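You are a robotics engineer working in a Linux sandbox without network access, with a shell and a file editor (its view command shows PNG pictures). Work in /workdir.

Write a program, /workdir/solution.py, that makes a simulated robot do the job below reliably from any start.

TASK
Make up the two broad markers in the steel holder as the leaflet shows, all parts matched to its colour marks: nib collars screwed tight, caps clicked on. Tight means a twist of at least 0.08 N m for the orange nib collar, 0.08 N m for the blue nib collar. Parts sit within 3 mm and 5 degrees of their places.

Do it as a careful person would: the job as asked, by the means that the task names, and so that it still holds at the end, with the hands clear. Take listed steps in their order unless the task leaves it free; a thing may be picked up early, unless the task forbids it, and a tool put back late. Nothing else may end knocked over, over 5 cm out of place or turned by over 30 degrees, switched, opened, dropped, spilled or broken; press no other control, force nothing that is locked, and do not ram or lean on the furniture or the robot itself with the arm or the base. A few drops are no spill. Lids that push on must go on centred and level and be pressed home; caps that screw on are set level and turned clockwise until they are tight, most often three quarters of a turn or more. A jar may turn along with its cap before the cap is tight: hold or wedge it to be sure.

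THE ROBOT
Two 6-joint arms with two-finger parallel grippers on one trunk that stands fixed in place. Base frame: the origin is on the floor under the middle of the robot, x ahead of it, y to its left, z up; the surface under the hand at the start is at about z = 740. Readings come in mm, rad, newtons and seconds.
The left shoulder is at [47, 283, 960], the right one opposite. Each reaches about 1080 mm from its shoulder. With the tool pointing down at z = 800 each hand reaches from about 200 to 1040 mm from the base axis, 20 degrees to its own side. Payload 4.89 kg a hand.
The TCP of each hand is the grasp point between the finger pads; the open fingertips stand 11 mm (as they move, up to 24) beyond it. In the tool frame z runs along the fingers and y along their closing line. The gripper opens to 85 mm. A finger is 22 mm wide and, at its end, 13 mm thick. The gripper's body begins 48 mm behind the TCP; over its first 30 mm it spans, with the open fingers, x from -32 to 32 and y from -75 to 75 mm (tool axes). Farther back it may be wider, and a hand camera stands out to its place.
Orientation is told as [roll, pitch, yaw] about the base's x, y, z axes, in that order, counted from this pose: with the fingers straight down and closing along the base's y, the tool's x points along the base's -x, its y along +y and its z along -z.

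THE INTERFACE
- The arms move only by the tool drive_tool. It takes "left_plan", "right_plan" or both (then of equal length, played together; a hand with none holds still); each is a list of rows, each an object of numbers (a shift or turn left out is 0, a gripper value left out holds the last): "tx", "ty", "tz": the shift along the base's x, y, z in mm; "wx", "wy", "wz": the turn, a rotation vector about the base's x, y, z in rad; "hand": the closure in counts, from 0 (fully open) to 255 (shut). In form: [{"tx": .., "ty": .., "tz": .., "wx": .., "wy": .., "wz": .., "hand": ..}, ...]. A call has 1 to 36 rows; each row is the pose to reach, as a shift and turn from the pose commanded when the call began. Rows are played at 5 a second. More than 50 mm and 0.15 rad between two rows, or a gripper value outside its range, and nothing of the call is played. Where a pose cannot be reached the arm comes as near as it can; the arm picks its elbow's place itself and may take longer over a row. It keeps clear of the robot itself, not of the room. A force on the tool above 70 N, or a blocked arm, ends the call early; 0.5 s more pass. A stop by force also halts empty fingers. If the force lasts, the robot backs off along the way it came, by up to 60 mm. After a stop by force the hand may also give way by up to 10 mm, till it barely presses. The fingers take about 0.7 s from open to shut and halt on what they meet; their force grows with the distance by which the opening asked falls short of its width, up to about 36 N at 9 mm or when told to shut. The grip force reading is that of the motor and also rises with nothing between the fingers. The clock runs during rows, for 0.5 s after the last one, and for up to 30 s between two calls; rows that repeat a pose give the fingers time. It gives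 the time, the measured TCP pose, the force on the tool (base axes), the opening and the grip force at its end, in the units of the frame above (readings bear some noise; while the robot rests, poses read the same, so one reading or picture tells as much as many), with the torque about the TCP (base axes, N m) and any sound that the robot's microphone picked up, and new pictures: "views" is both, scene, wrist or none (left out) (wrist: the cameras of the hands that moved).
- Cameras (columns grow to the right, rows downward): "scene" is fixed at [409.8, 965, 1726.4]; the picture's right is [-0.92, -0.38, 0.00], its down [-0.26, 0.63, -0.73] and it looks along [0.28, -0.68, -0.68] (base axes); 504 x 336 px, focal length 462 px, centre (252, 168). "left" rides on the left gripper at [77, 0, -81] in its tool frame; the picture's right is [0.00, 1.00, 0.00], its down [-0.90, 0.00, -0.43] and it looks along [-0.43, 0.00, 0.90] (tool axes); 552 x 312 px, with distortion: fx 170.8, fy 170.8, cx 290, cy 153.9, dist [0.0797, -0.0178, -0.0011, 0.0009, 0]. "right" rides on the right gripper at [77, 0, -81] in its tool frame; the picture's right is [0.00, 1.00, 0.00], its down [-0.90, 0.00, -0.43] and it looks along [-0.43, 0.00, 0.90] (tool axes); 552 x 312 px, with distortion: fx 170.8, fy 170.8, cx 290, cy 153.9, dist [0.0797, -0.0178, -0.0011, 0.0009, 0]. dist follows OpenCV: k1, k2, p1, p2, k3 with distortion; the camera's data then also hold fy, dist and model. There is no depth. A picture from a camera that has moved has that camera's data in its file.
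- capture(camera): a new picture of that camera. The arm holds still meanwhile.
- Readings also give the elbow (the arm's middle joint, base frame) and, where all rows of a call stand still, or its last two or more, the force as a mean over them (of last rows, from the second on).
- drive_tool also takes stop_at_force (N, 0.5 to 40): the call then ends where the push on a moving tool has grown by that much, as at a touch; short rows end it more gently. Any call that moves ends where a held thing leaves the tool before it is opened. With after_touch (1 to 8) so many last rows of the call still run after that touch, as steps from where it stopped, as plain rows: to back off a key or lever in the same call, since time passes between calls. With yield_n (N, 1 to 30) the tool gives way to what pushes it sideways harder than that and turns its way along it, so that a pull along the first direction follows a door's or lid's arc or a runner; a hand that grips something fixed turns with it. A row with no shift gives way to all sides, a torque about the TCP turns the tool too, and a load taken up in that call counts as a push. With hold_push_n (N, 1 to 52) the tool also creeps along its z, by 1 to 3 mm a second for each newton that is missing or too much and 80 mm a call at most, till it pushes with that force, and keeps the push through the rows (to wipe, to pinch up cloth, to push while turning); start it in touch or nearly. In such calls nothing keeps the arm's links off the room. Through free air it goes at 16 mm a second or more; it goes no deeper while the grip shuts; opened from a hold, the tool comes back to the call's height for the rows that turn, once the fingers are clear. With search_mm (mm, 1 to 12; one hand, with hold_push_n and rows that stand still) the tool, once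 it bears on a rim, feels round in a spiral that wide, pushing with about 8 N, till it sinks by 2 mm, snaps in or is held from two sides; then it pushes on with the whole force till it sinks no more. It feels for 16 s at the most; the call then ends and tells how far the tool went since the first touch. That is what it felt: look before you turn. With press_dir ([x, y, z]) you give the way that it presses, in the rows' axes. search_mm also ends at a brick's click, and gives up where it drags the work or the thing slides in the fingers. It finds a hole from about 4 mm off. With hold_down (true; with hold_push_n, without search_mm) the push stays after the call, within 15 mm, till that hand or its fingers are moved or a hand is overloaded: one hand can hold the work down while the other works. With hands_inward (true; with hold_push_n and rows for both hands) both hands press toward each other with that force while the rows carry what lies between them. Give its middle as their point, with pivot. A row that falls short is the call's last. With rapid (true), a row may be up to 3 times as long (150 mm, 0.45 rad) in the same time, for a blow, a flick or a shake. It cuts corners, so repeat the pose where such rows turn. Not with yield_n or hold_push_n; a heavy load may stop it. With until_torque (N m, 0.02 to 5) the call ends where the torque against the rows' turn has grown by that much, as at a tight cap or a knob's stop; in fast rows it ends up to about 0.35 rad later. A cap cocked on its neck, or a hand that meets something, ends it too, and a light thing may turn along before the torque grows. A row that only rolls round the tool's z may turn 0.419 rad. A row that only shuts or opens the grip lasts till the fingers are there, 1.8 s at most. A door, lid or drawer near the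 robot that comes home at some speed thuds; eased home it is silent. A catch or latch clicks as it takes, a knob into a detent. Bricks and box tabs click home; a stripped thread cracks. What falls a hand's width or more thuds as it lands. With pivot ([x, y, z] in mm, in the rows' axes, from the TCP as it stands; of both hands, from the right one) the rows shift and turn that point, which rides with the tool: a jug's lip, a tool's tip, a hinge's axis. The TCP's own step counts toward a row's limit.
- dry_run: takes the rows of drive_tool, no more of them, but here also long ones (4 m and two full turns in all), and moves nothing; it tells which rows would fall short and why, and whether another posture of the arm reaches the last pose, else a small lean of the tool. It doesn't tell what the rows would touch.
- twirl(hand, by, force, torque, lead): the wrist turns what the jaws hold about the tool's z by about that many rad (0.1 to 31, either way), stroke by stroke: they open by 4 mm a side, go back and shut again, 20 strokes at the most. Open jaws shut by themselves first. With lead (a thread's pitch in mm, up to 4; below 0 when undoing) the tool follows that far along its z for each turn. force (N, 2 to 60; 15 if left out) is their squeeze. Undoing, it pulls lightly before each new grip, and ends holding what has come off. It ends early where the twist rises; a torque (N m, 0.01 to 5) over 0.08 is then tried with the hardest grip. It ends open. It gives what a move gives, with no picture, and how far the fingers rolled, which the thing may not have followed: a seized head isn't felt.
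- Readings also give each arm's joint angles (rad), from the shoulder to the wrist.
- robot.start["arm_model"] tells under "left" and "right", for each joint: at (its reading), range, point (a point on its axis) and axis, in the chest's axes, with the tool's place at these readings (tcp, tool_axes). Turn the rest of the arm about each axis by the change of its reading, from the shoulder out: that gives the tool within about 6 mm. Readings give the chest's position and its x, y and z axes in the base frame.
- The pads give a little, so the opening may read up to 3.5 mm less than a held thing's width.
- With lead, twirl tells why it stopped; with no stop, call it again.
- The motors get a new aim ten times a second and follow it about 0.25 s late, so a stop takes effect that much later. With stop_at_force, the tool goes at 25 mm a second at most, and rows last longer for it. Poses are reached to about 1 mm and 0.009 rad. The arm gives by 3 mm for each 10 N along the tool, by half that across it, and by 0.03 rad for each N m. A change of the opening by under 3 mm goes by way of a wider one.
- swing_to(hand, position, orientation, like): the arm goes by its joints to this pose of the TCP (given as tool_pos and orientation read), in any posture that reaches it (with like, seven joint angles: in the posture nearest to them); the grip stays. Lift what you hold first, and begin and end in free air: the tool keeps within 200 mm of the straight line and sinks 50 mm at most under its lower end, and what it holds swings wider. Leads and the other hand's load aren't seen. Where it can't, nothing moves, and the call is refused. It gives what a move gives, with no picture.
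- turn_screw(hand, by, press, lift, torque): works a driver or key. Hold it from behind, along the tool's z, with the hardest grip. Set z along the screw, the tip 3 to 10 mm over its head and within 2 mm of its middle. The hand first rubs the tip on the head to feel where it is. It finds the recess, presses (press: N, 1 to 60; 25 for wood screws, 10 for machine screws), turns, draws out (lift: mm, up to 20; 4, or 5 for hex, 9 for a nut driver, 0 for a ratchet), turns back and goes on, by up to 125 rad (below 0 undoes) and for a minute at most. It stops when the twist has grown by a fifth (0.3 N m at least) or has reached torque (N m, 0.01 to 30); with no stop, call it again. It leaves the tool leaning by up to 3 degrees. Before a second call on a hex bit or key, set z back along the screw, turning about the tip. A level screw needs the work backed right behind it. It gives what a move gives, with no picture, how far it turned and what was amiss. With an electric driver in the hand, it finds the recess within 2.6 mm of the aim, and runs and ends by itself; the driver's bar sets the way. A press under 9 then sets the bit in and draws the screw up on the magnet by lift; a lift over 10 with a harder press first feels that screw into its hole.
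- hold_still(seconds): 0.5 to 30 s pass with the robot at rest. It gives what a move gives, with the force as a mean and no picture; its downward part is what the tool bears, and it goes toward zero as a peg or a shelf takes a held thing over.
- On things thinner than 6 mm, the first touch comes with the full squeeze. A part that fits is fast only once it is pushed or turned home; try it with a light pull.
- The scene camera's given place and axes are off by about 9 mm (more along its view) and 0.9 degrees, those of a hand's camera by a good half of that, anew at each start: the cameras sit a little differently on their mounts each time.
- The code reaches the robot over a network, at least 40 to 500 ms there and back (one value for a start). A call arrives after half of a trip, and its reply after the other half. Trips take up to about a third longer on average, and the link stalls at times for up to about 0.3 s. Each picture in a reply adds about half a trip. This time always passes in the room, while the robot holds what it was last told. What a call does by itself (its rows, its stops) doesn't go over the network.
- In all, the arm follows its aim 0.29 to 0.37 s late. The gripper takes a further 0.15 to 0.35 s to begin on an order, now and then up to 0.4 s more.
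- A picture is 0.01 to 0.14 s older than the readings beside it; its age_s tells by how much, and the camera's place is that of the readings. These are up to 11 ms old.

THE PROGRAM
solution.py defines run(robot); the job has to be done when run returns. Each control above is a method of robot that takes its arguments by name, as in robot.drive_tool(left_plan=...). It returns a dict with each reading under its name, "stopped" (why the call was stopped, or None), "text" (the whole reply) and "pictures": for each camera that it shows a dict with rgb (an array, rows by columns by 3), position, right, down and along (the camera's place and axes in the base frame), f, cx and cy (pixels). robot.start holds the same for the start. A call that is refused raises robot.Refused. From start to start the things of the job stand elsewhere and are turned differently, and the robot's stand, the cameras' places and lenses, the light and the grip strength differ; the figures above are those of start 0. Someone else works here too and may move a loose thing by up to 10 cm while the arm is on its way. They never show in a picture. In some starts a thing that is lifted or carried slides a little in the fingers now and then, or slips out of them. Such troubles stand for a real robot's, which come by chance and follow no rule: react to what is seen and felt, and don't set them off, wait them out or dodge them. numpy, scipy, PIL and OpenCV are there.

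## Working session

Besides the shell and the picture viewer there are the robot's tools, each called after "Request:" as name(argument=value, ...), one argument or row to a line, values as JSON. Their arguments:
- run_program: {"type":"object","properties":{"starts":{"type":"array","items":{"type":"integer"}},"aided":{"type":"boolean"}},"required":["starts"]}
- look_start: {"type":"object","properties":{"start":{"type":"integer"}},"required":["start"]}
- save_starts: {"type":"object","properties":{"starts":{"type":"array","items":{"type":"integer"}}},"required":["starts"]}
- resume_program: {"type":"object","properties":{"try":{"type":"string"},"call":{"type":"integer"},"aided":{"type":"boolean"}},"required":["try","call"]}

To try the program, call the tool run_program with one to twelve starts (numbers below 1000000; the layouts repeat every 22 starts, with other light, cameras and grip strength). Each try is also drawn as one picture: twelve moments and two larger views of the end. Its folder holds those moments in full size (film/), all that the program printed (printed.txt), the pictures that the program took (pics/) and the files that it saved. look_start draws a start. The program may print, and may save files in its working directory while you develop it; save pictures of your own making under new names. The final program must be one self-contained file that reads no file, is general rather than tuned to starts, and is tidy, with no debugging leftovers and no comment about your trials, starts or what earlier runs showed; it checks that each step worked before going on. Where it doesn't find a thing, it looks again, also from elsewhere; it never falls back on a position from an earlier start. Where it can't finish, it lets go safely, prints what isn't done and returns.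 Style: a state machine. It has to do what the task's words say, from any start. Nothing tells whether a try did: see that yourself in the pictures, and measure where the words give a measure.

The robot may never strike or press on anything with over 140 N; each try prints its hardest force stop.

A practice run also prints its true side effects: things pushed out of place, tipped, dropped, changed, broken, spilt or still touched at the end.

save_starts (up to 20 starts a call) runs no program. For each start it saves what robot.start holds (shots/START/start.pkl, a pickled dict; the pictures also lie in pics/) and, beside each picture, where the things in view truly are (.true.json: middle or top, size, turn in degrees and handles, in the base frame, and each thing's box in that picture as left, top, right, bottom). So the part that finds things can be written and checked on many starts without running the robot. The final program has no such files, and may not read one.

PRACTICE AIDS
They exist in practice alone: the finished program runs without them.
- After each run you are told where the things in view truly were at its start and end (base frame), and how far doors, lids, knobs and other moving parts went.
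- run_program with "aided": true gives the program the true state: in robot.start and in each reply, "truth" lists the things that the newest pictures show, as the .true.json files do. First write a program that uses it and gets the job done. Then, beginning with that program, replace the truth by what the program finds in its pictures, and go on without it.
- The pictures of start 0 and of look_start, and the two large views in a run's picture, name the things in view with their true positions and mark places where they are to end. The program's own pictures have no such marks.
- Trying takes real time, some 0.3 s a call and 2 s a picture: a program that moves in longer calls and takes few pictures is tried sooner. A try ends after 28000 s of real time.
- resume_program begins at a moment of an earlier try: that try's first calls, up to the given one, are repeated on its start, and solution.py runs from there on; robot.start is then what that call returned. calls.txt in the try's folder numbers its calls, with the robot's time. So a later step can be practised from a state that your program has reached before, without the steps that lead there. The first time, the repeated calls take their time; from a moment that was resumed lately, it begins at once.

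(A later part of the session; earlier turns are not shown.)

View /workdir/tmp/links.png

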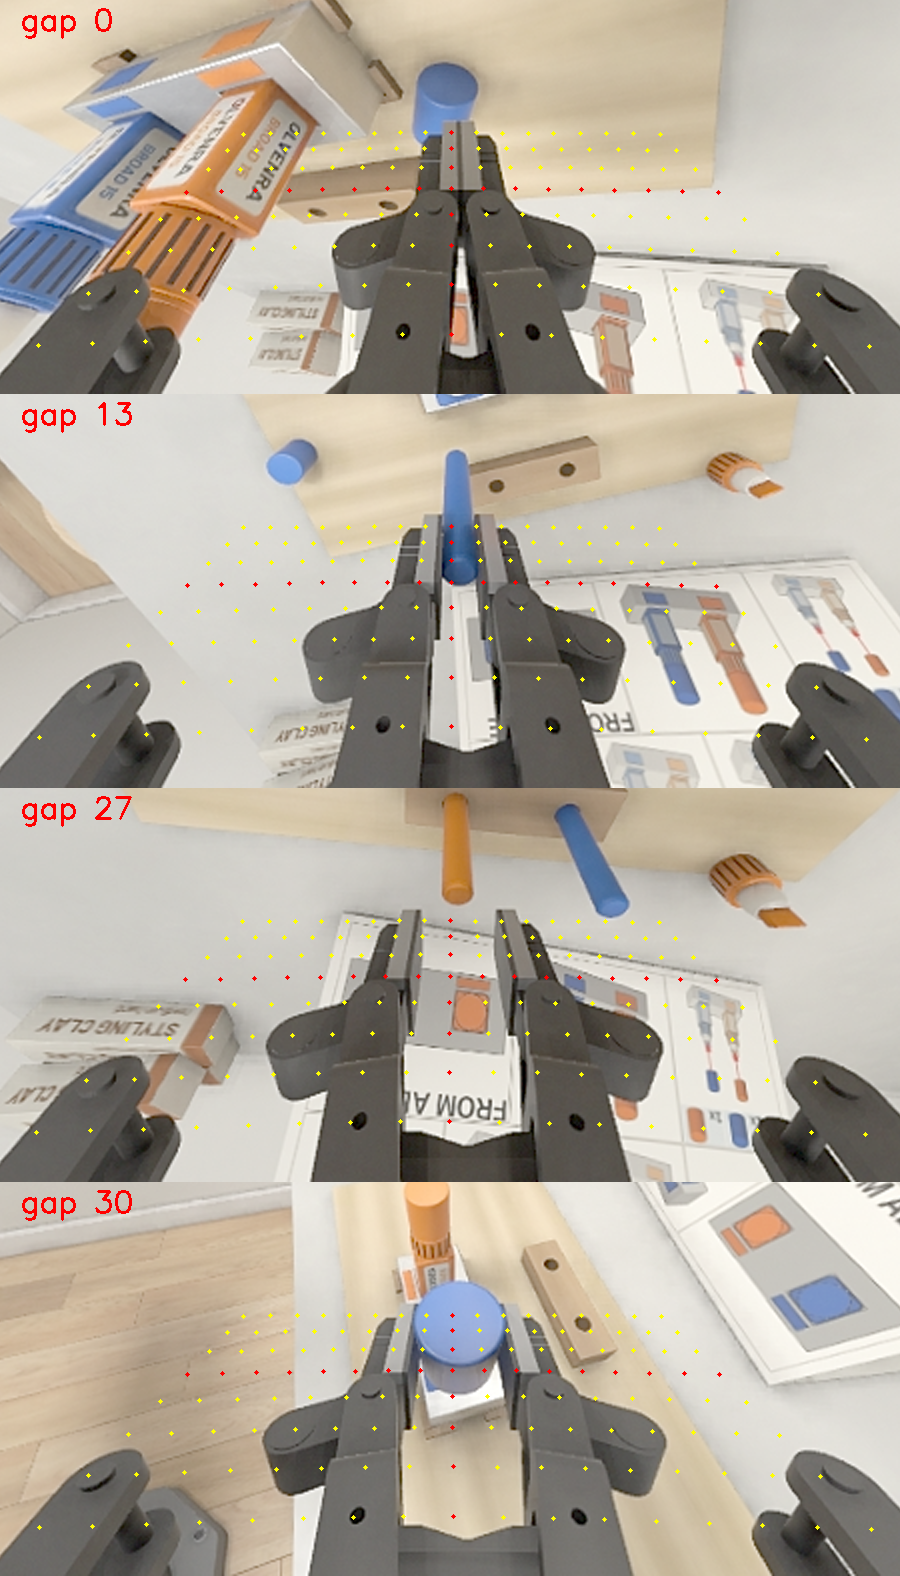

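```bash
cd /workdir && cp tmp/sol_033.py solution.py && wc -l solution.py src/*.py && cat build.sh && cat src/b_shapes.py
```

```text
  2033 solution.py
   100 src/a_head.py
   212 src/b_shapes.py
   253 src/c_view.py
    94 src/d_fit.py
   286 src/e_scene.py
   287 src/f_arm.py
   242 src/g_plan.py
    90 src/h_crew.py
   469 src/i_job.py
  4066 total
#!/bin/bash
# ./build.sh        -> lib.py, and solution.py with the development wrapper
# ./build.sh final  -> solution.py without it
cd /workdir; cat src/[a-y]_*.py > lib.py
if [ "$1" = final ]; then cp lib.py solution.py; else cat lib.py dev_hook.py > solution.py; fi
python3 -c "import solution"


# ---------------------------------------------------------------- shapes

HOLDER_TOP_HALF, BEVEL_DEPTH = (30.05, 72.9), 0.4
SOCKET_SPACING, SOCKET_HALF = 80.1, 16.77
MARK_X, MARK_HALF = -23.52, (4.14, 15.96)
BOARD_LEVEL, TABLE_LEVEL = -36.0, -44.0
BLOCK_X, BLOCK_LEVEL, SLOT_Y, SLOT_LEVEL = 115.0, -10.0, 32.0, -34.0
LEAFLET_HALF, LEAFLET_HEIGHT, LEAFLET_LEAN = (97.0, 212.0), 267.0, np.radians(30)
LEAFLET_PRINT = {"orange": [(-90, 69), (51, 116), (51, 100), (58, 40), (117, 129), (69, 204)],
                 "blue": [(-164, 69), (0, 109), (0, 93), (6, 33), (157, 128), (35, 199)]}
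OUTLINE_INSET = 0.4  # the colour seems to end this far inside a part's surface
OPENING_SPARE = 14.0
MOUNT_SPREAD = np.array([4.0, 4.0, 7.0, 0.007, 0.007, 0.007])


def fingertip(gap):
    """How far the fingertips stand beyond the TCP at an opening."""
    return np.sqrt(57.5 ** 2 - (gap / 2 - 5.7) ** 2) - 33.0


def finger_boxes(gap):
    """Boxes in the tool's frame that cover the fingers, their links and the palm."""
    tip, inner = fingertip(gap), gap / 2
    one_side = [((-11, inner, tip - 20), (11, inner + 9, tip)),
                ((-11, inner, tip - 38), (11, inner + 15, tip - 20)),
                ((-19, inner + 2, tip - 58), (19, inner + 32, tip - 38)),
                ((-20, 9, -85), (20, 63 + gap / 10, tip - 58))]
    mirrored = [((low[0], -high[1], low[2]), (high[0], -low[1], high[2])) for low, high in one_side]
    return one_side + mirrored + [((-32, -40, -90), (32, 40, -60))]


BODY_BOXES = [((-32, -40, -80), (32, 40, -48)), ((-66, -42, -150), (42, 42, -80)), ((42, -24, -125), (100, 24, -66))]


@functools.lru_cache(16)
def hand_spheres(opening, closed):
    """Centres and radii of spheres that cover the hand while it closes from one opening to another."""
    tip, inner = fingertip(closed), opening / 2
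    finger = [((-11, inner, tip - 38), (11, inner + 13, tip), 6, 0),
              ((-14, inner + 7, tip - 58), (14, inner + 28, tip - 42), 10, 4),
              ((-16, 40, -85), (16, 58 + opening / 7, tip - 62), 14, 5)]
    boxes = finger + [((low[0], -high[1], low[2]), (high[0], -low[1], high[2]), *rest) for low, high, *rest in finger]
    spheres = []
    for low, high, spacing, radius in boxes + [(np.add(low, 4), np.add(high, -4), 19, 8) for low, high in BODY_BOXES]:
        grid = lattice(*(np.linspace(a, b, 2 + int((b - a) / spacing)) for a, b in zip(low, high)))
        shell = grid[(np.isclose(grid, low) | np.isclose(grid, high)).any(1)]
        spheres.append(np.c_[shell, np.full(len(shell), radius)])
    return np.vstack(spheres)


class Shape:
    """One kind of part: convex pieces stacked from the foot up, in the part's colour or white."""

    def __init__(self, pieces, width, seat, entry, play, hold, labels=(), square=False, leans=(0, 90)):
        self.pieces, self.labels, self.width, self.square = pieces, labels, width, square
        self.seat, self.entry, self.play, self.hold, self.leans = seat, entry, play, hold, np.radians(leans)
        self.opening = width + OPENING_SPARE
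        self.corners = np.vstack([corners for corners, _ in pieces])
        self.height = self.corners[:, 2].max()
        self.middle = np.array([0, 0, self.height / 2])
        self.sample_surface(6.5 if width > 20 else 4.5)

    def sample_surface(self, spacing):
        """Spreads points over the outside, with normals, colours and weights that favour small pieces."""
        planes = [ConvexHull(corners).equations for corners, _ in self.pieces]

        def depths(points):
            return [np.c_[points, np.ones(len(points))] @ piece.T for piece in planes]

        across = np.arange(-3, 4) * spacing
        grid = lattice(across, across, np.arange(-0.3 * spacing, self.height + spacing, spacing))
        found = []
        for (_, coloured), piece, depth in zip(self.pieces, planes, depths(grid)):
            near = np.abs(depth.max(1)) <= spacing / 2 + 1e-6
            normals = piece[depth[near].argmax(1), :3]
            points = grid[near] - depth[near].max(1)[:, None] * normals
            outside = np.all([depth.max(1) > 0 for depth in depths(points + 0.5 * normals)], 0)
            weight = 1 / outside.sum() ** 0.7 if coloured else 0.5 / outside.sum() ** 0.7
            found.append(np.c_[points, normals, np.full((len(points), 2), (coloured, weight))][outside])
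        found = np.vstack(found)
        self.points, self.normals, self.coloured = found[:, :3], found[:, 3:6], found[:, 6] > 0
        self.weights = found[:, 7] / found[:, 7].sum()
        for label in self.labels:
            self.coloured &= ~np.all((self.points > label.min(0) - 0.5) & (self.points < label.max(0) + 0.5), 1)

    def exposure(self, directions):
        """How much each surface point counts when seen from each of the directions."""
        above = self.points[:, 2] - self.pieces[0][0][-1, 2]
        slopes = directions[:, None, :2] / np.maximum(-directions[:, None, 2:], 1e-3)
        hidden = (above > 0) & (np.linalg.norm(self.points[:, :2] + slopes * above[:, None], axis=2) < self.width / 2)
        return np.maximum(directions @ self.normals.T, 0) * self.weights * ~hidden


def barrel_shape():
    label = np.array([(15.6, -10.1, 32.7), (15.6, 10.1, 32.7), (15.6, 10.1, 75.2), (15.6, -10.1, 75.2)])
    pieces = [(prism(rectangle(15.6, 15.6, 2), OUTLINE_INSET, 80.3), True), (prism(circle(9.7), 80.3, 90), False)]
    labels = [label @ turn(Z * quarter * np.pi / 2).T for quarter in range(4)]
    return Shape(pieces, 32, seat=-28, entry=28, play=20, hold=(34, 80), labels=labels, square=True)


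def collar_shape():
    pieces = [(prism(circle(14.2), OUTLINE_INSET, 24.6, circle(14.7)), True),
              (prism(circle(10.9), 24.6, 41.3, circle(10.3)), False),
              (prism(rectangle(2.8, 7.3), 41.3, 54), True)]
    return Shape(pieces, 30, seat=52, entry=20, play=7.5, hold=(0, 24), leans=(0, 90, 111))


# seat: height of the foot over the holder's top when in place; entry: how far it sinks from the first
# possible touch; play: how far over its seat it may stand once it has gone in; hold: the stretch of
# the axis that the pads may bear on; leans: how it can come to rest
SHAPES = {"barrel": barrel_shape(),
          "cartridge": Shape([(prism(circle(6.3), OUTLINE_INSET, 95.0), True)], 13,
                             seat=-24, entry=86, play=50, hold=(30, 96)),
          "collar": collar_shape(),
          "cap": Shape([(prism(circle(14.7), OUTLINE_INSET, 37), True)], 30,
                       seat=76.4, entry=30, play=3.5, hold=(0, 37))}


@dataclass(eq=False)
class Solid:
    """Something to keep clear of, taken as an upright prism with a rounded rectangular footprint."""
    centre: np.ndarray
    yaw: float
    half: tuple
    top: float
    rounding: float = 0.0

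    def aside(self, points):
        """Horizontal distance of points from the footprint, negative inside."""
        x, y = points[..., 0] - self.centre[0], points[..., 1] - self.centre[1]
        cos, sin = np.cos(self.yaw), np.sin(self.yaw)
        u = np.abs(cos * x + sin * y) - (self.half[0] - self.rounding)
        v = np.abs(cos * y - sin * x) - (self.half[1] - self.rounding)
        return np.hypot(np.maximum(u, 0), np.maximum(v, 0)) + np.minimum(np.maximum(u, v), 0) - self.rounding

    def distance(self, points):
        aside, above = self.aside(points), points[..., 2] - self.top
        return np.hypot(np.maximum(aside, 0), np.maximum(above, 0)) + np.minimum(np.maximum(aside, above), 0)

    def cover(self, points, margin):
        """The height at which points would keep a margin from the solid."""
        return np.where(self.aside(points) < margin, self.top + margin, 0)


class Leaflet(Solid):
    """The leaflet on its stand; its face leans back from the near side of the footprint."""

    def face_height(self, points):
        ahead = (points[..., :2] - self.centre[:2]) @ (np.cos(self.yaw), np.sin(self.yaw)) + self.half[0]
        return self.centre[2] + ahead / np.tan(LEAFLET_LEAN)

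    def distance(self, points):
        return np.maximum(super().distance(points), (points[..., 2] - self.face_height(points)) * np.sin(LEAFLET_LEAN))

    def cover(self, points, margin):
        return np.minimum(super().cover(points, margin), self.face_height(points) + margin / np.sin(LEAFLET_LEAN))


@dataclass(eq=False)
class Part:
    colour: str
    kind: str
    pose: np.ndarray = None
    views: list = field(default_factory=list)  # the pictures since it last moved
    last_place: np.ndarray = None
    misses: list = field(default_factory=list)  # camera place and own place, whenever a picture failed to show it
    seated: bool = False
    fastened: bool = False
    done: bool = False
    ends_known: bool = False
    searches: int = 0
    failures: int = 0

    def __str__(self):
        return f"{self.colour} {self.kind}"

    def lose(self):
        """Forgets where the part is, so that it is looked for afresh."""
        self.last_place = self.last_place if self.pose is None else self.middle
        self.pose, self.views, self.searches = None, [], 0
        self.seated = self.fastened = self.done = self.ends_known = False

    @property
    def shape(self):
        return SHAPES[self.kind]

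    @property
    def middle(self):
        return carry(self.pose, self.shape.middle)

    @property
    def axis(self):
        return self.pose[:3, 2]

    @property
    def standing(self):
        return abs(self.axis[2]) > 0.99

    @property
    def lead(self):
        """The level direction along which it lies, or across which it stands."""
        return unit((self.pose[:3, 0] if self.standing else self.axis) * (1, 1, 0))

    def solid(self):
        corners, yaw = carry(self.pose, self.shape.corners), np.arctan2(self.lead[1], self.lead[0])
        flat = corners @ turn(Z * yaw)
        low, high = flat.min(0), flat.max(0)
        half = (high - low)[:2] / 2
        rounding = half.min() if self.standing and not self.shape.square else 1.0
        return Solid(turn(Z * yaw) @ (low + high) / 2, yaw, half, high[2], rounding)
```

```bash
cd /workdir && cat src/g_plan.py
```

```text
# ---------------------------------------------------------------- planning

LEAST_CLEARANCE, STEEPEST_LEAN, LEG_COST = 2.4, np.radians(92), 4.0


@functools.cache
def grips_for(kind):
    """Ways to hold a kind of part across its axis: its poses in the tool's frame, and a cost for each."""
    shape = SHAPES[kind]
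    tip, stations = fingertip(shape.width), np.arange(shape.hold[0] + 0.5, shape.hold[1], 1.0)
    grips, costs = [], []
    for degrees in range(-165, 181, 15):
        rotation = turn(Y * np.radians(180 - degrees))
        depths = (0,) if degrees % 180 == 0 else (-5, -2, 1, 4, 7, 10, 14, 19)
        heights = np.arange(shape.hold[0] - 2, shape.hold[1] + 3, 5 if depths[0] else 2)
        for depth, height in itertools.product(depths, heights):
            grip = frame(rotation, Z * (tip - depth) - rotation @ Z * height)
            line = carry(grip, stations[:, None] * Z)
            inside = np.min([11 - np.abs(line[:, 0]), tip - line[:, 2], line[:, 2] - tip + 37], 0)
            surface = carry(grip, shape.points)
            crowded = any(((surface > np.add(low, -4)) & (surface < np.add(high, 4))).all(1).any()
                          for low, high in BODY_BOXES)
            length, bite = (inside > 0).sum(), inside.max()
            if length >= 7 and bite > 2 and not crowded:
                grips.append(grip)
                costs.append((max(24 - length, 0) / 9) ** 2 + (max(8 - bite, 0) / 4) ** 2)
    return np.array(grips), np.array(costs)


def line_up(tool, grip, pose, square):
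    """The tool pose near the given one at which a part held with this grip lies in the pose."""
    held = tool @ grip
    rotation = turn(turn_onto(held[:3, 2], pose[:3, 2])) @ held[:3, :3]
    if square:
        spin = np.arctan2(*(rotation[:, 0] @ pose[:3, :3])[1::-1])
        rotation = rotation @ turn(-Z * ((spin + np.pi / 4) % (np.pi / 2) - np.pi / 4))
    return frame(rotation, pose[:3, 3]) @ inverse(grip)


def between_pads(grip, shape):
    """The nearest grip that flat pads allow: the part's axis lies in the plane midway between them."""
    rotation = turn(Y * np.arctan2(grip[0, 2], grip[2, 2]))
    return frame(rotation, carry(grip, shape.middle) * (1, 0, 1) - rotation @ shape.middle)


def fingertips_behind(part, way):
    """Tool poses that set the shut fingertips low behind a part that is to be pushed a way, the best first."""
    corners = carry(part.pose, part.shape.corners)
    spot = part.middle + (((corners - part.middle) @ way).min() - 17) * way
    spot[2], poses = corners[:, 2].min() + 4, []
    for aside, quarter, lean in itertools.product((0, 5, -5, 11, -11), range(4), lean_vectors(0.18, 0.35, 0.6)):
        yaw, size = np.arctan2(way[1], way[0]) + quarter * np.pi / 2, np.linalg.norm(lean)
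        tips = tool_pose(spot + aside * np.cross(Z, way) + 13 * size * Z, yaw, lean)
        poses.append((4 * size + 0.3 * abs(aside), tips @ frame(origin=-fingertip(0) * Z)))
    return [pose for _, pose in sorted(poses, key=lambda pose: pose[0])]


def fingertips_astride(part):
    """Tool poses that set the open fingers at the two ends of a lying part, the most upright first."""
    yaw, poses = np.arctan2(part.lead[1], part.lead[0]), []
    for size, sign, quarter in itertools.product(np.arange(6) * 0.16, (1, -1), (1, 3)):
        depth = (part.shape.width / 2 - 4 - 11 * np.sin(size)) / np.cos(size)
        pads = tool_pose(part.middle, yaw + quarter * np.pi / 2, sign * size * part.lead)
        poses.append(pads @ frame(origin=(depth - fingertip(part.shape.height)) * Z))
    return poses


class Site:
    """A pose of a part, with the cost for each arm and grip to take it there or leave it there.

    Costs start as lower bounds; the clearance is added only for the grips that the search asks about."""

    def __init__(self, pose, shape, grips, arms, solids, lift, rolls=(0,)):
        self.pose, self.arms, self.solids = pose, arms, solids
        self.spheres = hand_spheres(shape.opening, shape.width)
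        if shape.square:
            spins = np.arange(4) * np.pi / 2
        elif abs(pose[2, 2]) > 0.99:
            spins = np.arange(24) * np.pi / 12
        else:
            spins = np.arctan2(pose[2, 1], pose[2, 0]) + np.r_[rolls, np.add(rolls, np.pi)]
        self.tools = np.array([pose @ frame(turn(Z * spin)) for spin in spins]) @ np.linalg.inv(grips)[:, None]
        lean = np.arccos(np.clip(-self.tools[..., 2, 2], -1, 1))
        rise_x, rise_y, rise_z, height = np.moveaxis(self.tools[..., 2, :], -1, 0)
        tips, slant = height + fingertip(shape.width) * rise_z - 11 * np.abs(rise_x), np.abs(rise_y)
        middle = carry(pose, shape.middle)
        below = [solid.top for solid in solids if solid.aside(middle) < 0 and solid.top < pose[2, 3] + 1]
        floor = max(below, default=0)
        usable = (lean < STEEPEST_LEAN) & (slant < 0.26 + max(rolls)) & (tips > floor + LEAST_CLEARANCE)
        raised = self.tools.copy()
        raised[..., 2, 3] += lift
        self.costs = []
        for arm in arms:
            spare, roll, _ = arm.posture(self.tools)
            spare = np.minimum(spare, arm.posture(raised)[0])
            cost = (lean / 0.8) ** 2 + 8 * slant + (np.maximum(25 - spare, 0) / 20) ** 2
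            cost += 0.05 * roll ** 2 + np.maximum(np.abs(roll) - 2.3, 0) * 2
            self.costs.append(np.where(usable & (spare > 0) & (np.abs(roll) < ROLL_LIMIT - ROLL_RESERVE), cost, np.inf))
        self.costs = np.array(self.costs)
        self.least, self.checked = self.costs.min(2), np.zeros((len(arms), len(grips)), bool)

    def check(self, arm, grip):
        costs = self.costs[arm, grip]
        possible = np.isfinite(costs)
        clearance = self.arms[arm].clearance(self.tools[grip, possible], self.spheres, self.solids)
        costs[possible] += np.where(clearance > LEAST_CLEARANCE, 3 / np.maximum(clearance - 1.4, 1), np.inf)
        self.least[arm, grip], self.checked[arm, grip] = costs.min(), True

    def tool(self, arm, grip):
        return self.tools[grip, self.costs[arm, grip].argmin()]


@dataclass
class Leg:
    """One move of a part from where it is to its seat, or to a resting place on the way."""
    arm: Arm
    grip: np.ndarray
    take: np.ndarray
    leave: np.ndarray
    rest: np.ndarray
    cost: float


def cheapest_chain(first, rests, last, grip_costs):
    """The cheapest way from the first site to the last by up to two rests, as (cost, hops).

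    Each hop is an arm, a grip and the site that it leads to. With no last site any rest will do."""
    tables = np.array([site.least for site in rests]).reshape(-1, *first.least.shape)
    onward = [last.least if last else tables.min(0, initial=np.inf)]
    choices = [None if last else tables.argmin(0)]
    for _ in range(2 if rests and last else 0):
        totals = tables + (tables + onward[-1] + grip_costs + LEG_COST).min((1, 2))[:, None, None]
        onward.append(totals.min(0))
        choices.append(totals.argmin(0))
    totals = [(first.least + table + grip_costs).min() for table in onward]
    hops, site = [], first
    for level in range(int(np.argmin(totals)), -1, -1):
        arm, grip = np.unravel_index((site.least + onward[level] + grip_costs).argmin(), site.least.shape)
        site = last if choices[level] is None else rests[choices[level][arm, grip]]
        hops.append((arm, grip, site))
    return min(totals), hops


class Planner:
    """Chooses the arm, the grip and, where one grip won't do, the resting places for a part."""

    def __init__(self, scene, arms):
        self.scene, self.arms = scene, arms

    def resting_poses(self, part):
        scene, shape = self.scene, part.shape
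        places = itertools.product(range(-45, 131, 15), [y for y in range(-330, 331, 15) if not 178 < abs(y) < 285])
        places = carry(scene.holder.pose, [(x, y, 0) for x, y in places])
        places[:, 2] = scene.level(places)
        room = np.min([solid.aside(places) for solid in scene.solids([part])[2:]], 0)
        others = [other.pose for other in scene.parts if other is not part and other.pose is not None]
        slots = scene.slots() if part.kind == "cartridge" else []
        poses = [slot for slot in slots if all(apart(other, slot)[0] > 20 for other in others)]
        for arm in self.arms:
            merit = np.minimum(room, 110) - 0.2 * np.linalg.norm(places[:, :2] - (700, 170 * arm.sign), axis=1)
            merit += scene.random.exponential(10.0 * max(part.failures - 1, 0), len(places))
            place = places[np.where(room > shape.height / 2 + 12, merit, -np.inf).argmax()]
            stands = [] if part.kind == "cartridge" else [(0, 0), (np.pi / 4, 0)][:1 + shape.square]
            for yaw, lean in stands + [(yaw, np.pi / 2) for yaw in np.arange(8) * np.pi / 4]:
                rotation = turn(Z * yaw) @ turn(Y * lean)
                poses.append(frame(rotation, place + (shape.width / 2 * Z - rotation @ shape.middle if lean else 0)))
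        return poses

    def plan(self, part, to_seat=True, ignoring=()):
        """The next leg for a part that rests somewhere or is in a hand, or None."""
        shape, solids = part.shape, self.scene.solids([part, *ignoring])
        grips, grip_costs = grips_for(part.kind)
        variety = 2.0 * max(part.failures - 1, 0)  # so that what has failed is not tried over and over
        grip_costs = grip_costs + self.scene.random.exponential(variety, len(grips))
        holding = next((arm for arm in self.arms if arm.held is part), None)
        if holding:
            grips, grip_costs = np.r_[[between_pads(holding.grip, shape)], grips], np.r_[0, grip_costs]
        first = Site(part.pose, shape, grips, self.arms, solids, 70, rolls=(0, 0.2, -0.2, 0.4, -0.4))
        if holding:
            first.least[:], first.checked[:] = np.inf, True
            first.least[self.arms.index(holding), 0] = 0
        last, cost, hops = None, np.inf, []
        if to_seat:
            seat, near = self.scene.release_pose(part), self.scene.round_seat(part)
            last = Site(seat, shape, grips, self.arms, near, shape.entry + 30)
            cost, hops = self.search(first, [], last, grip_costs)
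        if cost > LEG_COST + 3:
            poses = [pose for pose in self.resting_poses(part) if to_seat or holding or apart(pose, part.pose)[0] > 90]
            rests = [Site(pose, shape, grips, self.arms, solids, 70) for pose in poses]
            cost, hops = self.search(first, rests, last, grip_costs)
        if not np.isfinite(cost):
            return None
        arm, grip, site = hops[0]
        rest = None if site is last else site.pose
        return Leg(self.arms[arm], grips[grip], first.tool(arm, grip), site.tool(arm, grip), rest, cost)

    def strokes(self, part):
        """Level shifts that would bring a part into the open, the best first.

        A round part that is pushed sideways may roll away."""
        points, rolling = carry(part.pose, part.shape.points), not (part.standing or part.shape.square)
        walls = [solid for solid in self.scene.solids([part]) if solid.top > points[:, 2].min() + 3]
        holder, strokes = self.scene.holder, []
        for length, step in itertools.product((40, 70, 100, 130), range(16)):
            shift = length * turn(Z * (holder.place[3] + step * np.pi / 8)) @ X
            end, swept = part.middle + shift, points + np.linspace(0.2, 1, 9)[:, None, None] * shift
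            if end[0] > min(holder.place[0] - 80, part.middle[0]):
                jam = -min(min(wall.distance(swept).min() for wall in walls), 0)
                room = np.clip(min(wall.aside(end) for wall in walls) - part.shape.width / 2, 20, 38)
                merit = 2 * room - 1.5 * jam - 0.06 * length - 0.1 * rolling * abs(np.cross(part.lead, shift)[2])
                strokes.append((merit + self.scene.random.exponential(2 * part.failures), shift))
        return [shift for _, shift in sorted(strokes, key=lambda stroke: -stroke[0])]

    def plan_nudge(self, part, pinching):
        """An arm, a pose of its fingers astride or behind the part, and the shift that frees the part; or None."""
        solids, length = self.scene.solids([part]), part.shape.height
        spheres = hand_spheres(length + OPENING_SPARE, length) if pinching else hand_spheres(0, 0)
        for shift in self.strokes(part):
            steps = [70 * Z, *np.linspace(0 * Z, shift, 6)]
            tools = fingertips_astride(part) if pinching else fingertips_behind(part, unit(shift))
            for tool, arm in itertools.product(tools, self.arms):
                way = np.array([shifted(tool, step) for step in steps])
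                checks = ((way[1:2], solids), (way[1:2], [part.solid()]), (way, solids))
                clear = (arm.clearance(poses, spheres, near).min() > LEAST_CLEARANCE for poses, near in checks)
                if arm.reaches(way).all() and all(clear):
                    return arm, tool, shift
        return None

    @staticmethod
    def search(first, rests, last, grip_costs):
        while True:
            cost, hops = cheapest_chain(first, rests, last, grip_costs)
            starts = [first] + [site for _, _, site in hops]
            pending = [(site, arm, grip) for start, (arm, grip, end) in zip(starts, hops)
                       for site in (start, end) if not site.checked[arm, grip]]
            if not pending or not np.isfinite(cost):
                return cost, hops
            for site, arm, grip in pending:
                if not site.checked[arm, grip]:
                    site.check(arm, grip)
```

```bash
cd /workdir && cat src/i_job.py
```

```text
# ---------------------------------------------------------------- the job

SWEEP = [(720, 230), (880, 200), (880, -200), (720, -230), (700, 0), (760, 460), (760, -460), (1000, 0)]
CALIBRATION_VIEWS = [(1.5, 0.8), (0, 0.7), (0, 1.3), (-1.4, 1.15), (-2.5, 1.15)]  # bearing and elevation
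SEARCH_ORDER = ("cartridge", "barrel", "cap", "collar")
POKES = [(0, 0), *circle(1.5, 6), *circle(2.8, 12)[1::2]]
CLICK_FORCES = (16, 22, 28)
SEATED_WITHIN, PLAIN_END = 2.5, 0.12
PAD_MIDDLE = 12 * Z
# what may become of a held part: slides down, swings between the pads, and how much better that must fit
MISHAPS = [([0], [0], 0.0), (range(-3, 31, 3), [0], 0.04), (range(0, 31, 3), (-0.06, 0.06), 0.14),
           (range(0, 31, 3), np.arange(-6, 7) * 0.07, 0.3)]
SLIDE_HANDICAP = 0.003  # for each mm
STEP_BUDGET, TROUBLE_BUDGET, FAILURE_BUDGET = 600, 40, 12


class Job:
    """The state machine. Each state is a method that does one step, checks it and returns the next state."""

    def __init__(self, robot):
        self.robot, self.scene = robot, Scene()
        self.crew = Crew(robot, self.scene)
        self.planner = Planner(self.scene, self.crew.arms)
        self.part = self.leg = self.arm = None
        self.calibrated = False
        self.troubles = 0

    def run(self):
        state, steps = self.survey, 0
        while state:
            steps += 1
            if steps == STEP_BUDGET:
                state = self.give_up
            try:
                state = state()
            except Exception as trouble:  # whatever went wrong, no hand may be left holding a part
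                print(f"{state.__name__}: {trouble}")
                self.troubles += 1
                state = self.after_trouble(state)
        undone = [str(part) for part in self.scene.parts if not part.done]
        print("not done: " + ", ".join(undone) if undone else "both markers are made up")

    def after_trouble(self, state):
        ending = {self.give_up: self.let_go, self.let_go: self.finish, self.finish: None}
        return ending.get(state, self.recover if self.troubles <= TROUBLE_BUDGET else self.give_up)

    # ------------------------------------------------------------ finding things

    def survey(self):
        """Looks over the table until the holder is found."""
        views = []
        for x, y in SWEEP:
            views.append(self.crew.look_at(np.array([x, y, TABLE_GUESS]), np.pi, 1.25, 360))
            self.scene.holder = spot_holder(views) if len(views) >= 4 else None
            if self.scene.holder:
                return self.calibrate
        print("the holder is nowhere to be seen")
        return self.give_up

    def calibrate(self):
        """Views the holder from all round with each camera, to fix its place and the cameras' mounts."""
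        holder = self.scene.holder
        for arm in sorted(self.crew.arms, key=lambda arm: arm.parked):
            for bearing, elevation in CALIBRATION_VIEWS:
                self.crew.look_at(holder.place[:3], np.pi + bearing * arm.sign, elevation, 225, [arm])
        views = self.scene.parts[0].views
        shares = fit_mounts(holder, views)[-2 * len(CALIBRATION_VIEWS):]
        if np.median(shares.reshape(2, -1), 1).min() < 0.45:
            self.scene.holder = None
            raise Trouble("the holder does not fit the pictures")
        self.calibrated = True
        for side in (0, 1, -1):
            if side:
                views = views + [self.crew.look_at(carry(holder.pose, (380, 150 * side, 60)), np.pi, 0.5, 520)]
            if self.scene.find_leaflet(views):
                break
        return self.locate

    def locate(self):
        """Finds the parts whose places are unknown, from new viewpoints as long as one is missing."""
        for part in sorted(self.scene.missing(), key=lambda part: SEARCH_ORDER.index(part.kind)):
            if len(part.views) >= 2:
                self.scene.find_part(part, part.views)
        if not self.scene.missing():
            return self.choose
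        part = self.scene.missing()[0]
        if part.searches == 3 and part in self.due():
            share, pose = self.scene.fit_in_seat(part, part.views)
            if share > 0.55:
                self.scene.set_in_seat(part, pose)
                return self.choose
        spots = [((x, y, TABLE_GUESS), np.pi, 1.3, 290) for x, y in SWEEP]
        if part.last_place is not None:
            spots[:0] = [((*part.last_place[:2], TABLE_GUESS), np.pi + bearing, 1.2, 290) for bearing in (0, 1.6, -1.6)]
        if part.searches >= len(spots):
            print(f"the {part} is nowhere to be seen")
            return self.give_up
        part.searches += 1
        self.crew.look_at(*spots[part.searches - 1])
        return self.locate

    def examine(self):
        """Looks at a cap's ends until it is plain which of them is the open one."""
        cap, scene = self.part, self.scene
        ends = sorted([end for end in (cap.axis, -cap.axis) if end[2] > -0.5], key=lambda end: end[0])
        for swing, outward in itertools.product((0, 0.5, -0.5), ends):
            bearing, elevation = (np.pi, 1.3) if outward[2] > 0.7 else (np.arctan2(outward[1], outward[0]), 0.7)
            self.crew.look_at(cap.middle, bearing + swing, elevation, 175)
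            if scene.missing():
                return self.locate
            scene.refine(cap, cap.views, scene.solids([cap]))
            if abs(scene.open_end(cap)) > PLAIN_END:
                break
        if scene.open_end(cap) < 0:
            cap.pose = cap.pose @ frame(turn(X * np.pi), Z * cap.shape.height)
        cap.ends_known = True
        return self.choose

    # ------------------------------------------------------------ moving a part

    def choose(self):
        """Picks the next part in the leaflet's order and plans how to take it."""
        if self.scene.missing():
            return self.locate
        if not self.due():
            return self.finish
        for part in sorted(self.due(), key=lambda part: (not part.seated, part.failures)):
            self.part = part
            if part.failures > FAILURE_BUDGET:
                return self.give_up
            if part.seated:
                return self.inspect
            if part.kind == "cap" and not part.ends_known:
                return self.examine
            if self.adopt(self.planner.plan(part)):
                return self.approach
        return self.make_room

    def due(self):
        """The parts that are still to do in the leaflet's present step."""
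        waiting = [part for part in self.scene.parts if not part.done]
        return [part for part in waiting if part.kind == waiting[0].kind]

    def adopt(self, leg):
        if leg:
            self.leg, self.arm = leg, leg.arm
        return bool(leg)

    def make_room(self):
        """Moves a loose neighbour out of the way of a part that can't be taken: one that frees it, else a close one."""
        self.part = blocked = min(self.due(), key=lambda part: part.failures)
        blocked.failures += 1
        loose = [part for part in self.scene.parts if not part.seated and part is not blocked]
        distances = {part: np.linalg.norm(part.middle - blocked.middle) for part in loose}
        nearest = sorted(loose, key=distances.get)[:3]
        freeing = (part for part in nearest if self.planner.plan(blocked, ignoring=[part]))
        for part in itertools.chain(freeing, (part for part in nearest if distances[part] < 115)):
            if self.adopt(self.planner.plan(part, to_seat=False)):
                self.part = part
                return self.approach
        return self.nudge

    def nudge(self):
        """Slides a part that no grip fits into the open: a lying cap is held by its ends, all else is pushed."""
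        part, scene = self.part, self.scene
        self.crew.look_at(part.middle, np.pi, 1.45, 190)
        if scene.missing():
            return self.locate
        scene.refine(part, part.views, scene.solids([part]))
        if self.adopt(self.planner.plan(part)):
            return self.approach
        pinch = part.kind == "cap" and abs(part.axis[2]) < 0.3 and self.planner.plan_nudge(part, pinching=True)
        stroke = pinch or self.planner.plan_nudge(part, pinching=False)
        if stroke is None:
            part.lose()
            raise Trouble(f"there is no way to get at the {part}")
        self.arm, pose, shift = stroke
        opening = part.shape.height + OPENING_SPARE if pinch else 1.0
        self.crew.hover(self.arm, pose, opening)
        self.arm.settle(self.arm.aim)
        if not self.arm.feel(pose, 3):
            if pinch:
                self.arm.set_fingers(part.shape.height - 4)
            self.arm.feel(shifted(pose, shift), 6, speed=0.09)
            if pinch:
                self.arm.set_fingers(opening)
        self.arm.relieve()
        part.pose = shifted(part.pose, shift / 2)
        part.lose()
        return self.locate

    def approach(self):
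        """Brings the open hand over the part and aims the grip by two close pictures."""
        arm, part, leg, scene = self.arm, self.part, self.leg, self.scene
        planned, views = part.pose, []
        back = -leg.take[:3, 2] if arm.reaches(shifted(leg.take, 40 * Z - 70 * leg.take[:3, 2])) else Z
        for distance in (70, 0):
            self.crew.hover(arm, shifted(leg.take, distance * back), part.shape.opening)
            views.append(self.crew.look(arm))
            if scene.missing():
                return self.locate
            if scene.refine(part, views, scene.solids([part])) < 0.45:
                part.lose()
                raise Trouble(f"the {part} does not fit the close picture")
            leg.take = line_up(leg.take, leg.grip, part.pose, part.shape.square)
        if part.kind == "cap" and part.ends_known and scene.open_end(part) < -PLAIN_END:
            part.ends_known = False
            raise Trouble(f"the {part} lies the other way round")
        for other in scene.parts:
            if other is not part and not other.seated and np.linalg.norm(other.middle - part.middle) < 130:
                scene.refine(other, other.views, scene.solids([other]))
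        spheres = hand_spheres(part.shape.opening, part.shape.width)
        if apart(planned, part.pose)[0] > 10 or arm.clearance(leg.take[None], spheres, scene.solids([part]))[0] < 1.2:
            raise Trouble(f"the planned grip no longer suits the {part}")
        return self.grasp

    def grasp(self):
        """Lowers the fingers round the part and shuts them."""
        arm, part, take = self.arm, self.part, self.leg.take
        arm.settle(shifted(take, Z * (arm.aim[2, 3] - take[2, 3])), 1.5)
        if arm.feel(take, 5):
            part.lose()
            raise Trouble(f"the hand touched something on the way down to the {part}")
        arm.settle(take)
        if part.kind == "cartridge" and abs(part.axis[2]) < 0.03:  # so thin that the fingertips need all the depth
            arm.feel(shifted(take, -7 * Z), 3, speed=0.055)
        arm.set_fingers(0)
        if abs(arm.gap - part.shape.width) > 3.5:
            gap = arm.gap
            arm.set_fingers(part.shape.opening)
            part.lose()
            raise Trouble(f"the fingers shut to {gap:.0f} mm instead of on the {part}")
        grip = inverse(arm.pose) @ part.pose
        arm.grip = line_up(np.eye(4), grip, between_pads(grip, part.shape), part.shape.square) @ grip
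        arm.held, arm.snapped = part, False
        return self.transfer

    def see_grip(self, view, drops, swings):
        """Fits the held part to a picture, trying slides and swings; returns the share that fits, and the grip."""
        across, grip = view.tool[:3, 1], self.arm.grip
        guesses = [shifted(view.tool @ turned(grip, Y * swing, PAD_MIDDLE), -drop * Z)
                   for drop in drops for swing in swings]
        spread = (0.2, 1, 4, 0, 0.05 * any(swings), 0)
        share, pose = best_fit(self.part, guesses, [view], spread, solids=self.scene.fixtures(),
                               axes=np.c_[np.cross(across, Z), across, Z], grip_point=carry(view.tool, PAD_MIDDLE))
        return share, inverse(view.tool) @ pose

    def update_grip(self, view):
        """Checks how the part lies in the fingers; returns how far it has slid."""
        old, corners, best = self.arm.grip, self.part.shape.corners, (-1.0, None, None)
        for drops, swings, handicap in MISHAPS:
            if best[0] + handicap < 0.85:
                share, grip = self.see_grip(view, drops, swings)
                unslid = shifted(old, Y * np.clip(grip[1, 3] - old[1, 3], -1.5, 1.5))
                slide = np.linalg.norm(carry(grip, corners) - carry(unslid, corners), axis=1).max()
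                merit = share - handicap - SLIDE_HANDICAP * slide
                if merit > best[0]:
                    best = merit, slide, grip if slide > 2.0 else unslid
        _, slide, self.arm.grip = best
        self.part.pose = view.tool @ self.arm.grip
        return slide

    def destination(self):
        """The tool's pose for letting go, and how far above it the part may first touch."""
        part, rest = self.part, self.leg.rest
        if rest is None:
            goal = self.scene.release_pose(part)
            entry = part.shape.entry + self.scene.seat(part)[2, 3] - goal[2, 3]
        else:
            goal, entry = rest, max(self.scene.level(rest[:3, 3]) - rest[2, 3], 0)
        return line_up(self.leg.leave, self.arm.grip, goal, part.shape.square), entry

    def transfer(self):
        """Carries the part near its destination, where one picture shows both the grip and the seat."""
        arm, part, scene = self.arm, self.part, self.scene
        target, entry = self.destination()
        above = shifted(target, Z * (entry + 25))
        self.crew.hover(arm, self.crew.vantage(arm, above) if self.leg.rest is None else above)
        view = self.crew.look(arm)
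        if self.update_grip(view) > 4:
            print(f"the {part} has slid in the fingers")
            usable = part in self.due() and abs(arm.gap - part.shape.width) < 3.5
            if not self.adopt(usable and self.planner.plan(part) or self.planner.plan(part, to_seat=False)):
                raise Trouble(f"the {part} can't be put down as it is held")
        if self.leg.rest is None:
            found = scene.track_holder(view)
            if part.kind != "barrel":
                found |= scene.track_barrel(part.colour, [view])
            if not found and (part.failures > 1 or scene.holder.shown(view) > 0.3):
                return self.seek_holder
        return self.lower

    def seek_holder(self):
        """Looks for the holder from above and from either side."""
        for bearing in (0, 0.9, -0.9):
            view = self.crew.look_at(self.scene.holder.place[:3], np.pi + bearing, 1.1, 280, [self.arm])
            if self.scene.track_holder(view, reach=40):
                return self.lower
        raise Trouble("the holder is not seen where it was")

    def lower(self):
        """Lowers the part by feel. Where it lands on a rim, it feels round for the opening.

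        A barrel that catches on the bevel is first pushed straight, as feeling round may drag the holder.
        A cartridge would swing in the fingers if rubbed on the rim, so it is set down again a little aside.
        A collar that has caught the thread carries the barrel, so it is pressed down before it counts as stuck."""
        arm, part, to_seat = self.arm, self.part, self.leg.rest is None
        target, entry = self.destination()
        floor, play = (self.scene.seat(part), part.shape.play) if to_seat else (self.leg.rest, 5.0)
        slender = part.kind == "cartridge"
        bottom, above = target[2, 3] - (0 if slender and to_seat else 4), shifted(target, Z * (entry + 4))
        self.crew.travel(arm, shifted(target, Z * (entry + 25)))
        if arm.feel(above, 4):
            if entry == 0:
                arm.relieve()
                part.pose = arm.pose @ arm.grip
                arm.set_fingers(part.shape.opening)
                part.lose()
            elif slender:
                arm.grip = inverse(arm.pose) @ shifted(arm.pose @ arm.grip, Z * (target[2, 3] + entry - arm.pose[2, 3]))
            raise Trouble(f"the {part} touched something too soon")
        asides = POKES if slender else [(0, 0)] * (3 if part.kind == "barrel" else 2)
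        for attempt, aside in enumerate(asides if entry else asides[:1]):
            if slender or attempt == 0:
                if attempt:
                    arm.move([shifted(arm.aim, Z * (above[2, 3] - arm.aim[2, 3]))], speed=0.2)
                arm.settle(shifted(above, (*aside, 0)), 0.45, arm.grip[:3, 3])
            elif attempt < len(asides) - 1:
                arm.push(10)
            else:
                arm.push(10, search_mm=4)
            if arm.aim[2, 3] > bottom:
                arm.feel(shifted(arm.aim, Z * (bottom - arm.aim[2, 3])), 4, speed=0.055)
            if attempt and part.kind == "collar":
                arm.push(8)
            arm.relieve()
            part.pose = arm.pose @ arm.grip
            height = part.pose[2, 3] - floor[2, 3]
            if height < play or arm.snapped:
                return self.click if to_seat and part.kind == "cap" else self.release
        raise Trouble(f"the {part} stopped {height:.0f} mm too high")

    def click(self):
        """Pushes the cap home, harder and harder, until it is heard to snap."""
        for force in CLICK_FORCES:
            if not self.arm.snapped:
                self.arm.push(force)
        return self.release

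    def release(self):
        arm, part = self.arm, self.part
        arm.set_fingers(part.shape.opening)
        part.views, part.seated = [], self.leg.rest is None
        if not part.seated:
            part.pose = self.scene.rested(part)
        part.fastened = part.kind in ("barrel", "cartridge") or part.kind == "cap" and arm.snapped
        return self.inspect if part.seated else self.choose

    # ------------------------------------------------------------ making fast

    def inspect(self):
        """Measures how the part stands in its seat and decides whether it needs more work."""
        part, scene = self.part, self.scene
        middle = carry(scene.seat(part), Z * (part.shape.height - 25))
        outward, views = np.sign(middle[1] - scene.holder.place[1]), []
        for bearings in ((0, 0.9), (0.45, 1.6)):
            views += [self.crew.look_at(middle, np.pi - bearing * outward, 0.75, 185) for bearing in bearings]
            share, pose = scene.fit_in_seat(part, views)
            if share > 0.55:
                break
        if share < 0.42:
            part.lose()
            raise Trouble(f"the {part} is not in its seat")
        scene.set_in_seat(part, pose)
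        part.done = part.fastened and scene.over_seat(part) < SEATED_WITHIN
        if part.done:
            return self.choose
        part.failures += 1
        if part.failures > FAILURE_BUDGET:
            return self.give_up
        return self.screw if part.kind == "collar" else self.press

    def over_part(self, height, opening):
        """Brings a hand, pointing straight down, over the seated part; returns the pose at a height over its foot."""
        pose = tool_pose((*self.scene.seat(self.part)[:2, 3], self.part.pose[2, 3] + height))
        able = [arm for arm in self.crew.arms if arm.reaches(shifted(pose, Z * 70))]
        if not able:
            raise Trouble(f"no arm reaches the {self.part} from above")
        self.arm = min(able, key=lambda arm: arm.parked)
        self.crew.hover(self.arm, pose, opening)
        self.arm.settle(self.arm.aim)
        return pose

    def screw(self):
        """Turns the collar clockwise until the twist shows it to be tight. One that jammed above its seat is undone."""
        part = self.part
        pose = self.over_part(30, part.shape.opening)
        if self.arm.feel(pose, 5):
            raise Trouble(f"the hand touched something on the way down to the {part}")
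        self.arm.settle(pose)
        turns = np.clip(self.scene.over_seat(part) / THREAD_PITCH + 0.75, 0.75, 4)
        part.fastened = self.arm.twirl(-1 if part.fastened else turns)
        self.arm.set_fingers(part.shape.opening)
        return self.inspect

    def press(self):
        """Presses the part home with the shut fingertips."""
        part = self.part
        pose = self.over_part(part.shape.height + fingertip(0), 1.0)
        self.arm.snapped = False
        self.arm.feel(shifted(pose, -4 * Z), 4)
        self.arm.push(CLICK_FORCES[-1] if part.kind == "cap" else 8)
        part.fastened = True
        return self.inspect

    # ------------------------------------------------------------ trouble and ending

    def recover(self):
        """Takes stock after a step that failed."""
        if not self.calibrated:
            return self.survey
        arm, part = self.arm, self.part
        if arm is None:
            return self.locate
        part.failures += 1
        if arm.held and arm.gap < 5:
            part.pose = arm.pose @ arm.grip
            arm.set_fingers(part.shape.opening)
            over_seat = self.leg.rest is None and np.linalg.norm((part.pose - self.scene.seat(part))[:2, 3]) < 10
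            if over_seat:
                return self.release
            part.lose()
        arm.relieve()
        if not arm.held:
            return self.choose
        if part.failures > FAILURE_BUDGET:
            return self.give_up
        if part.failures % 2 == 0:
            part.ends_known = False
            self.adopt(self.planner.plan(part, to_seat=False))
        return self.transfer

    def give_up(self):
        """Takes what a hand still holds to a free spot."""
        arm = self.arm
        if arm and arm.held and self.adopt(self.planner.plan(arm.held, to_seat=False)):
            self.crew.travel(arm, shifted(self.leg.leave, Z * 45))
        return self.let_go

    def let_go(self):
        """Sets it down on whatever is under it."""
        arm = self.arm
        if arm and arm.held:
            opening, arm.held = arm.held.shape.opening, None
            if arm.gap > 5:
                arm.feel(shifted(arm.aim, Z * (TABLE_GUESS - arm.aim[2, 3])), 4)
            arm.set_fingers(opening)
        return self.finish

    def finish(self):
        for arm in sorted(self.crew.arms, key=lambda arm: arm is not self.arm):
            self.crew.park(arm)
        return None


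def run(robot):
    Job(robot).run()
```

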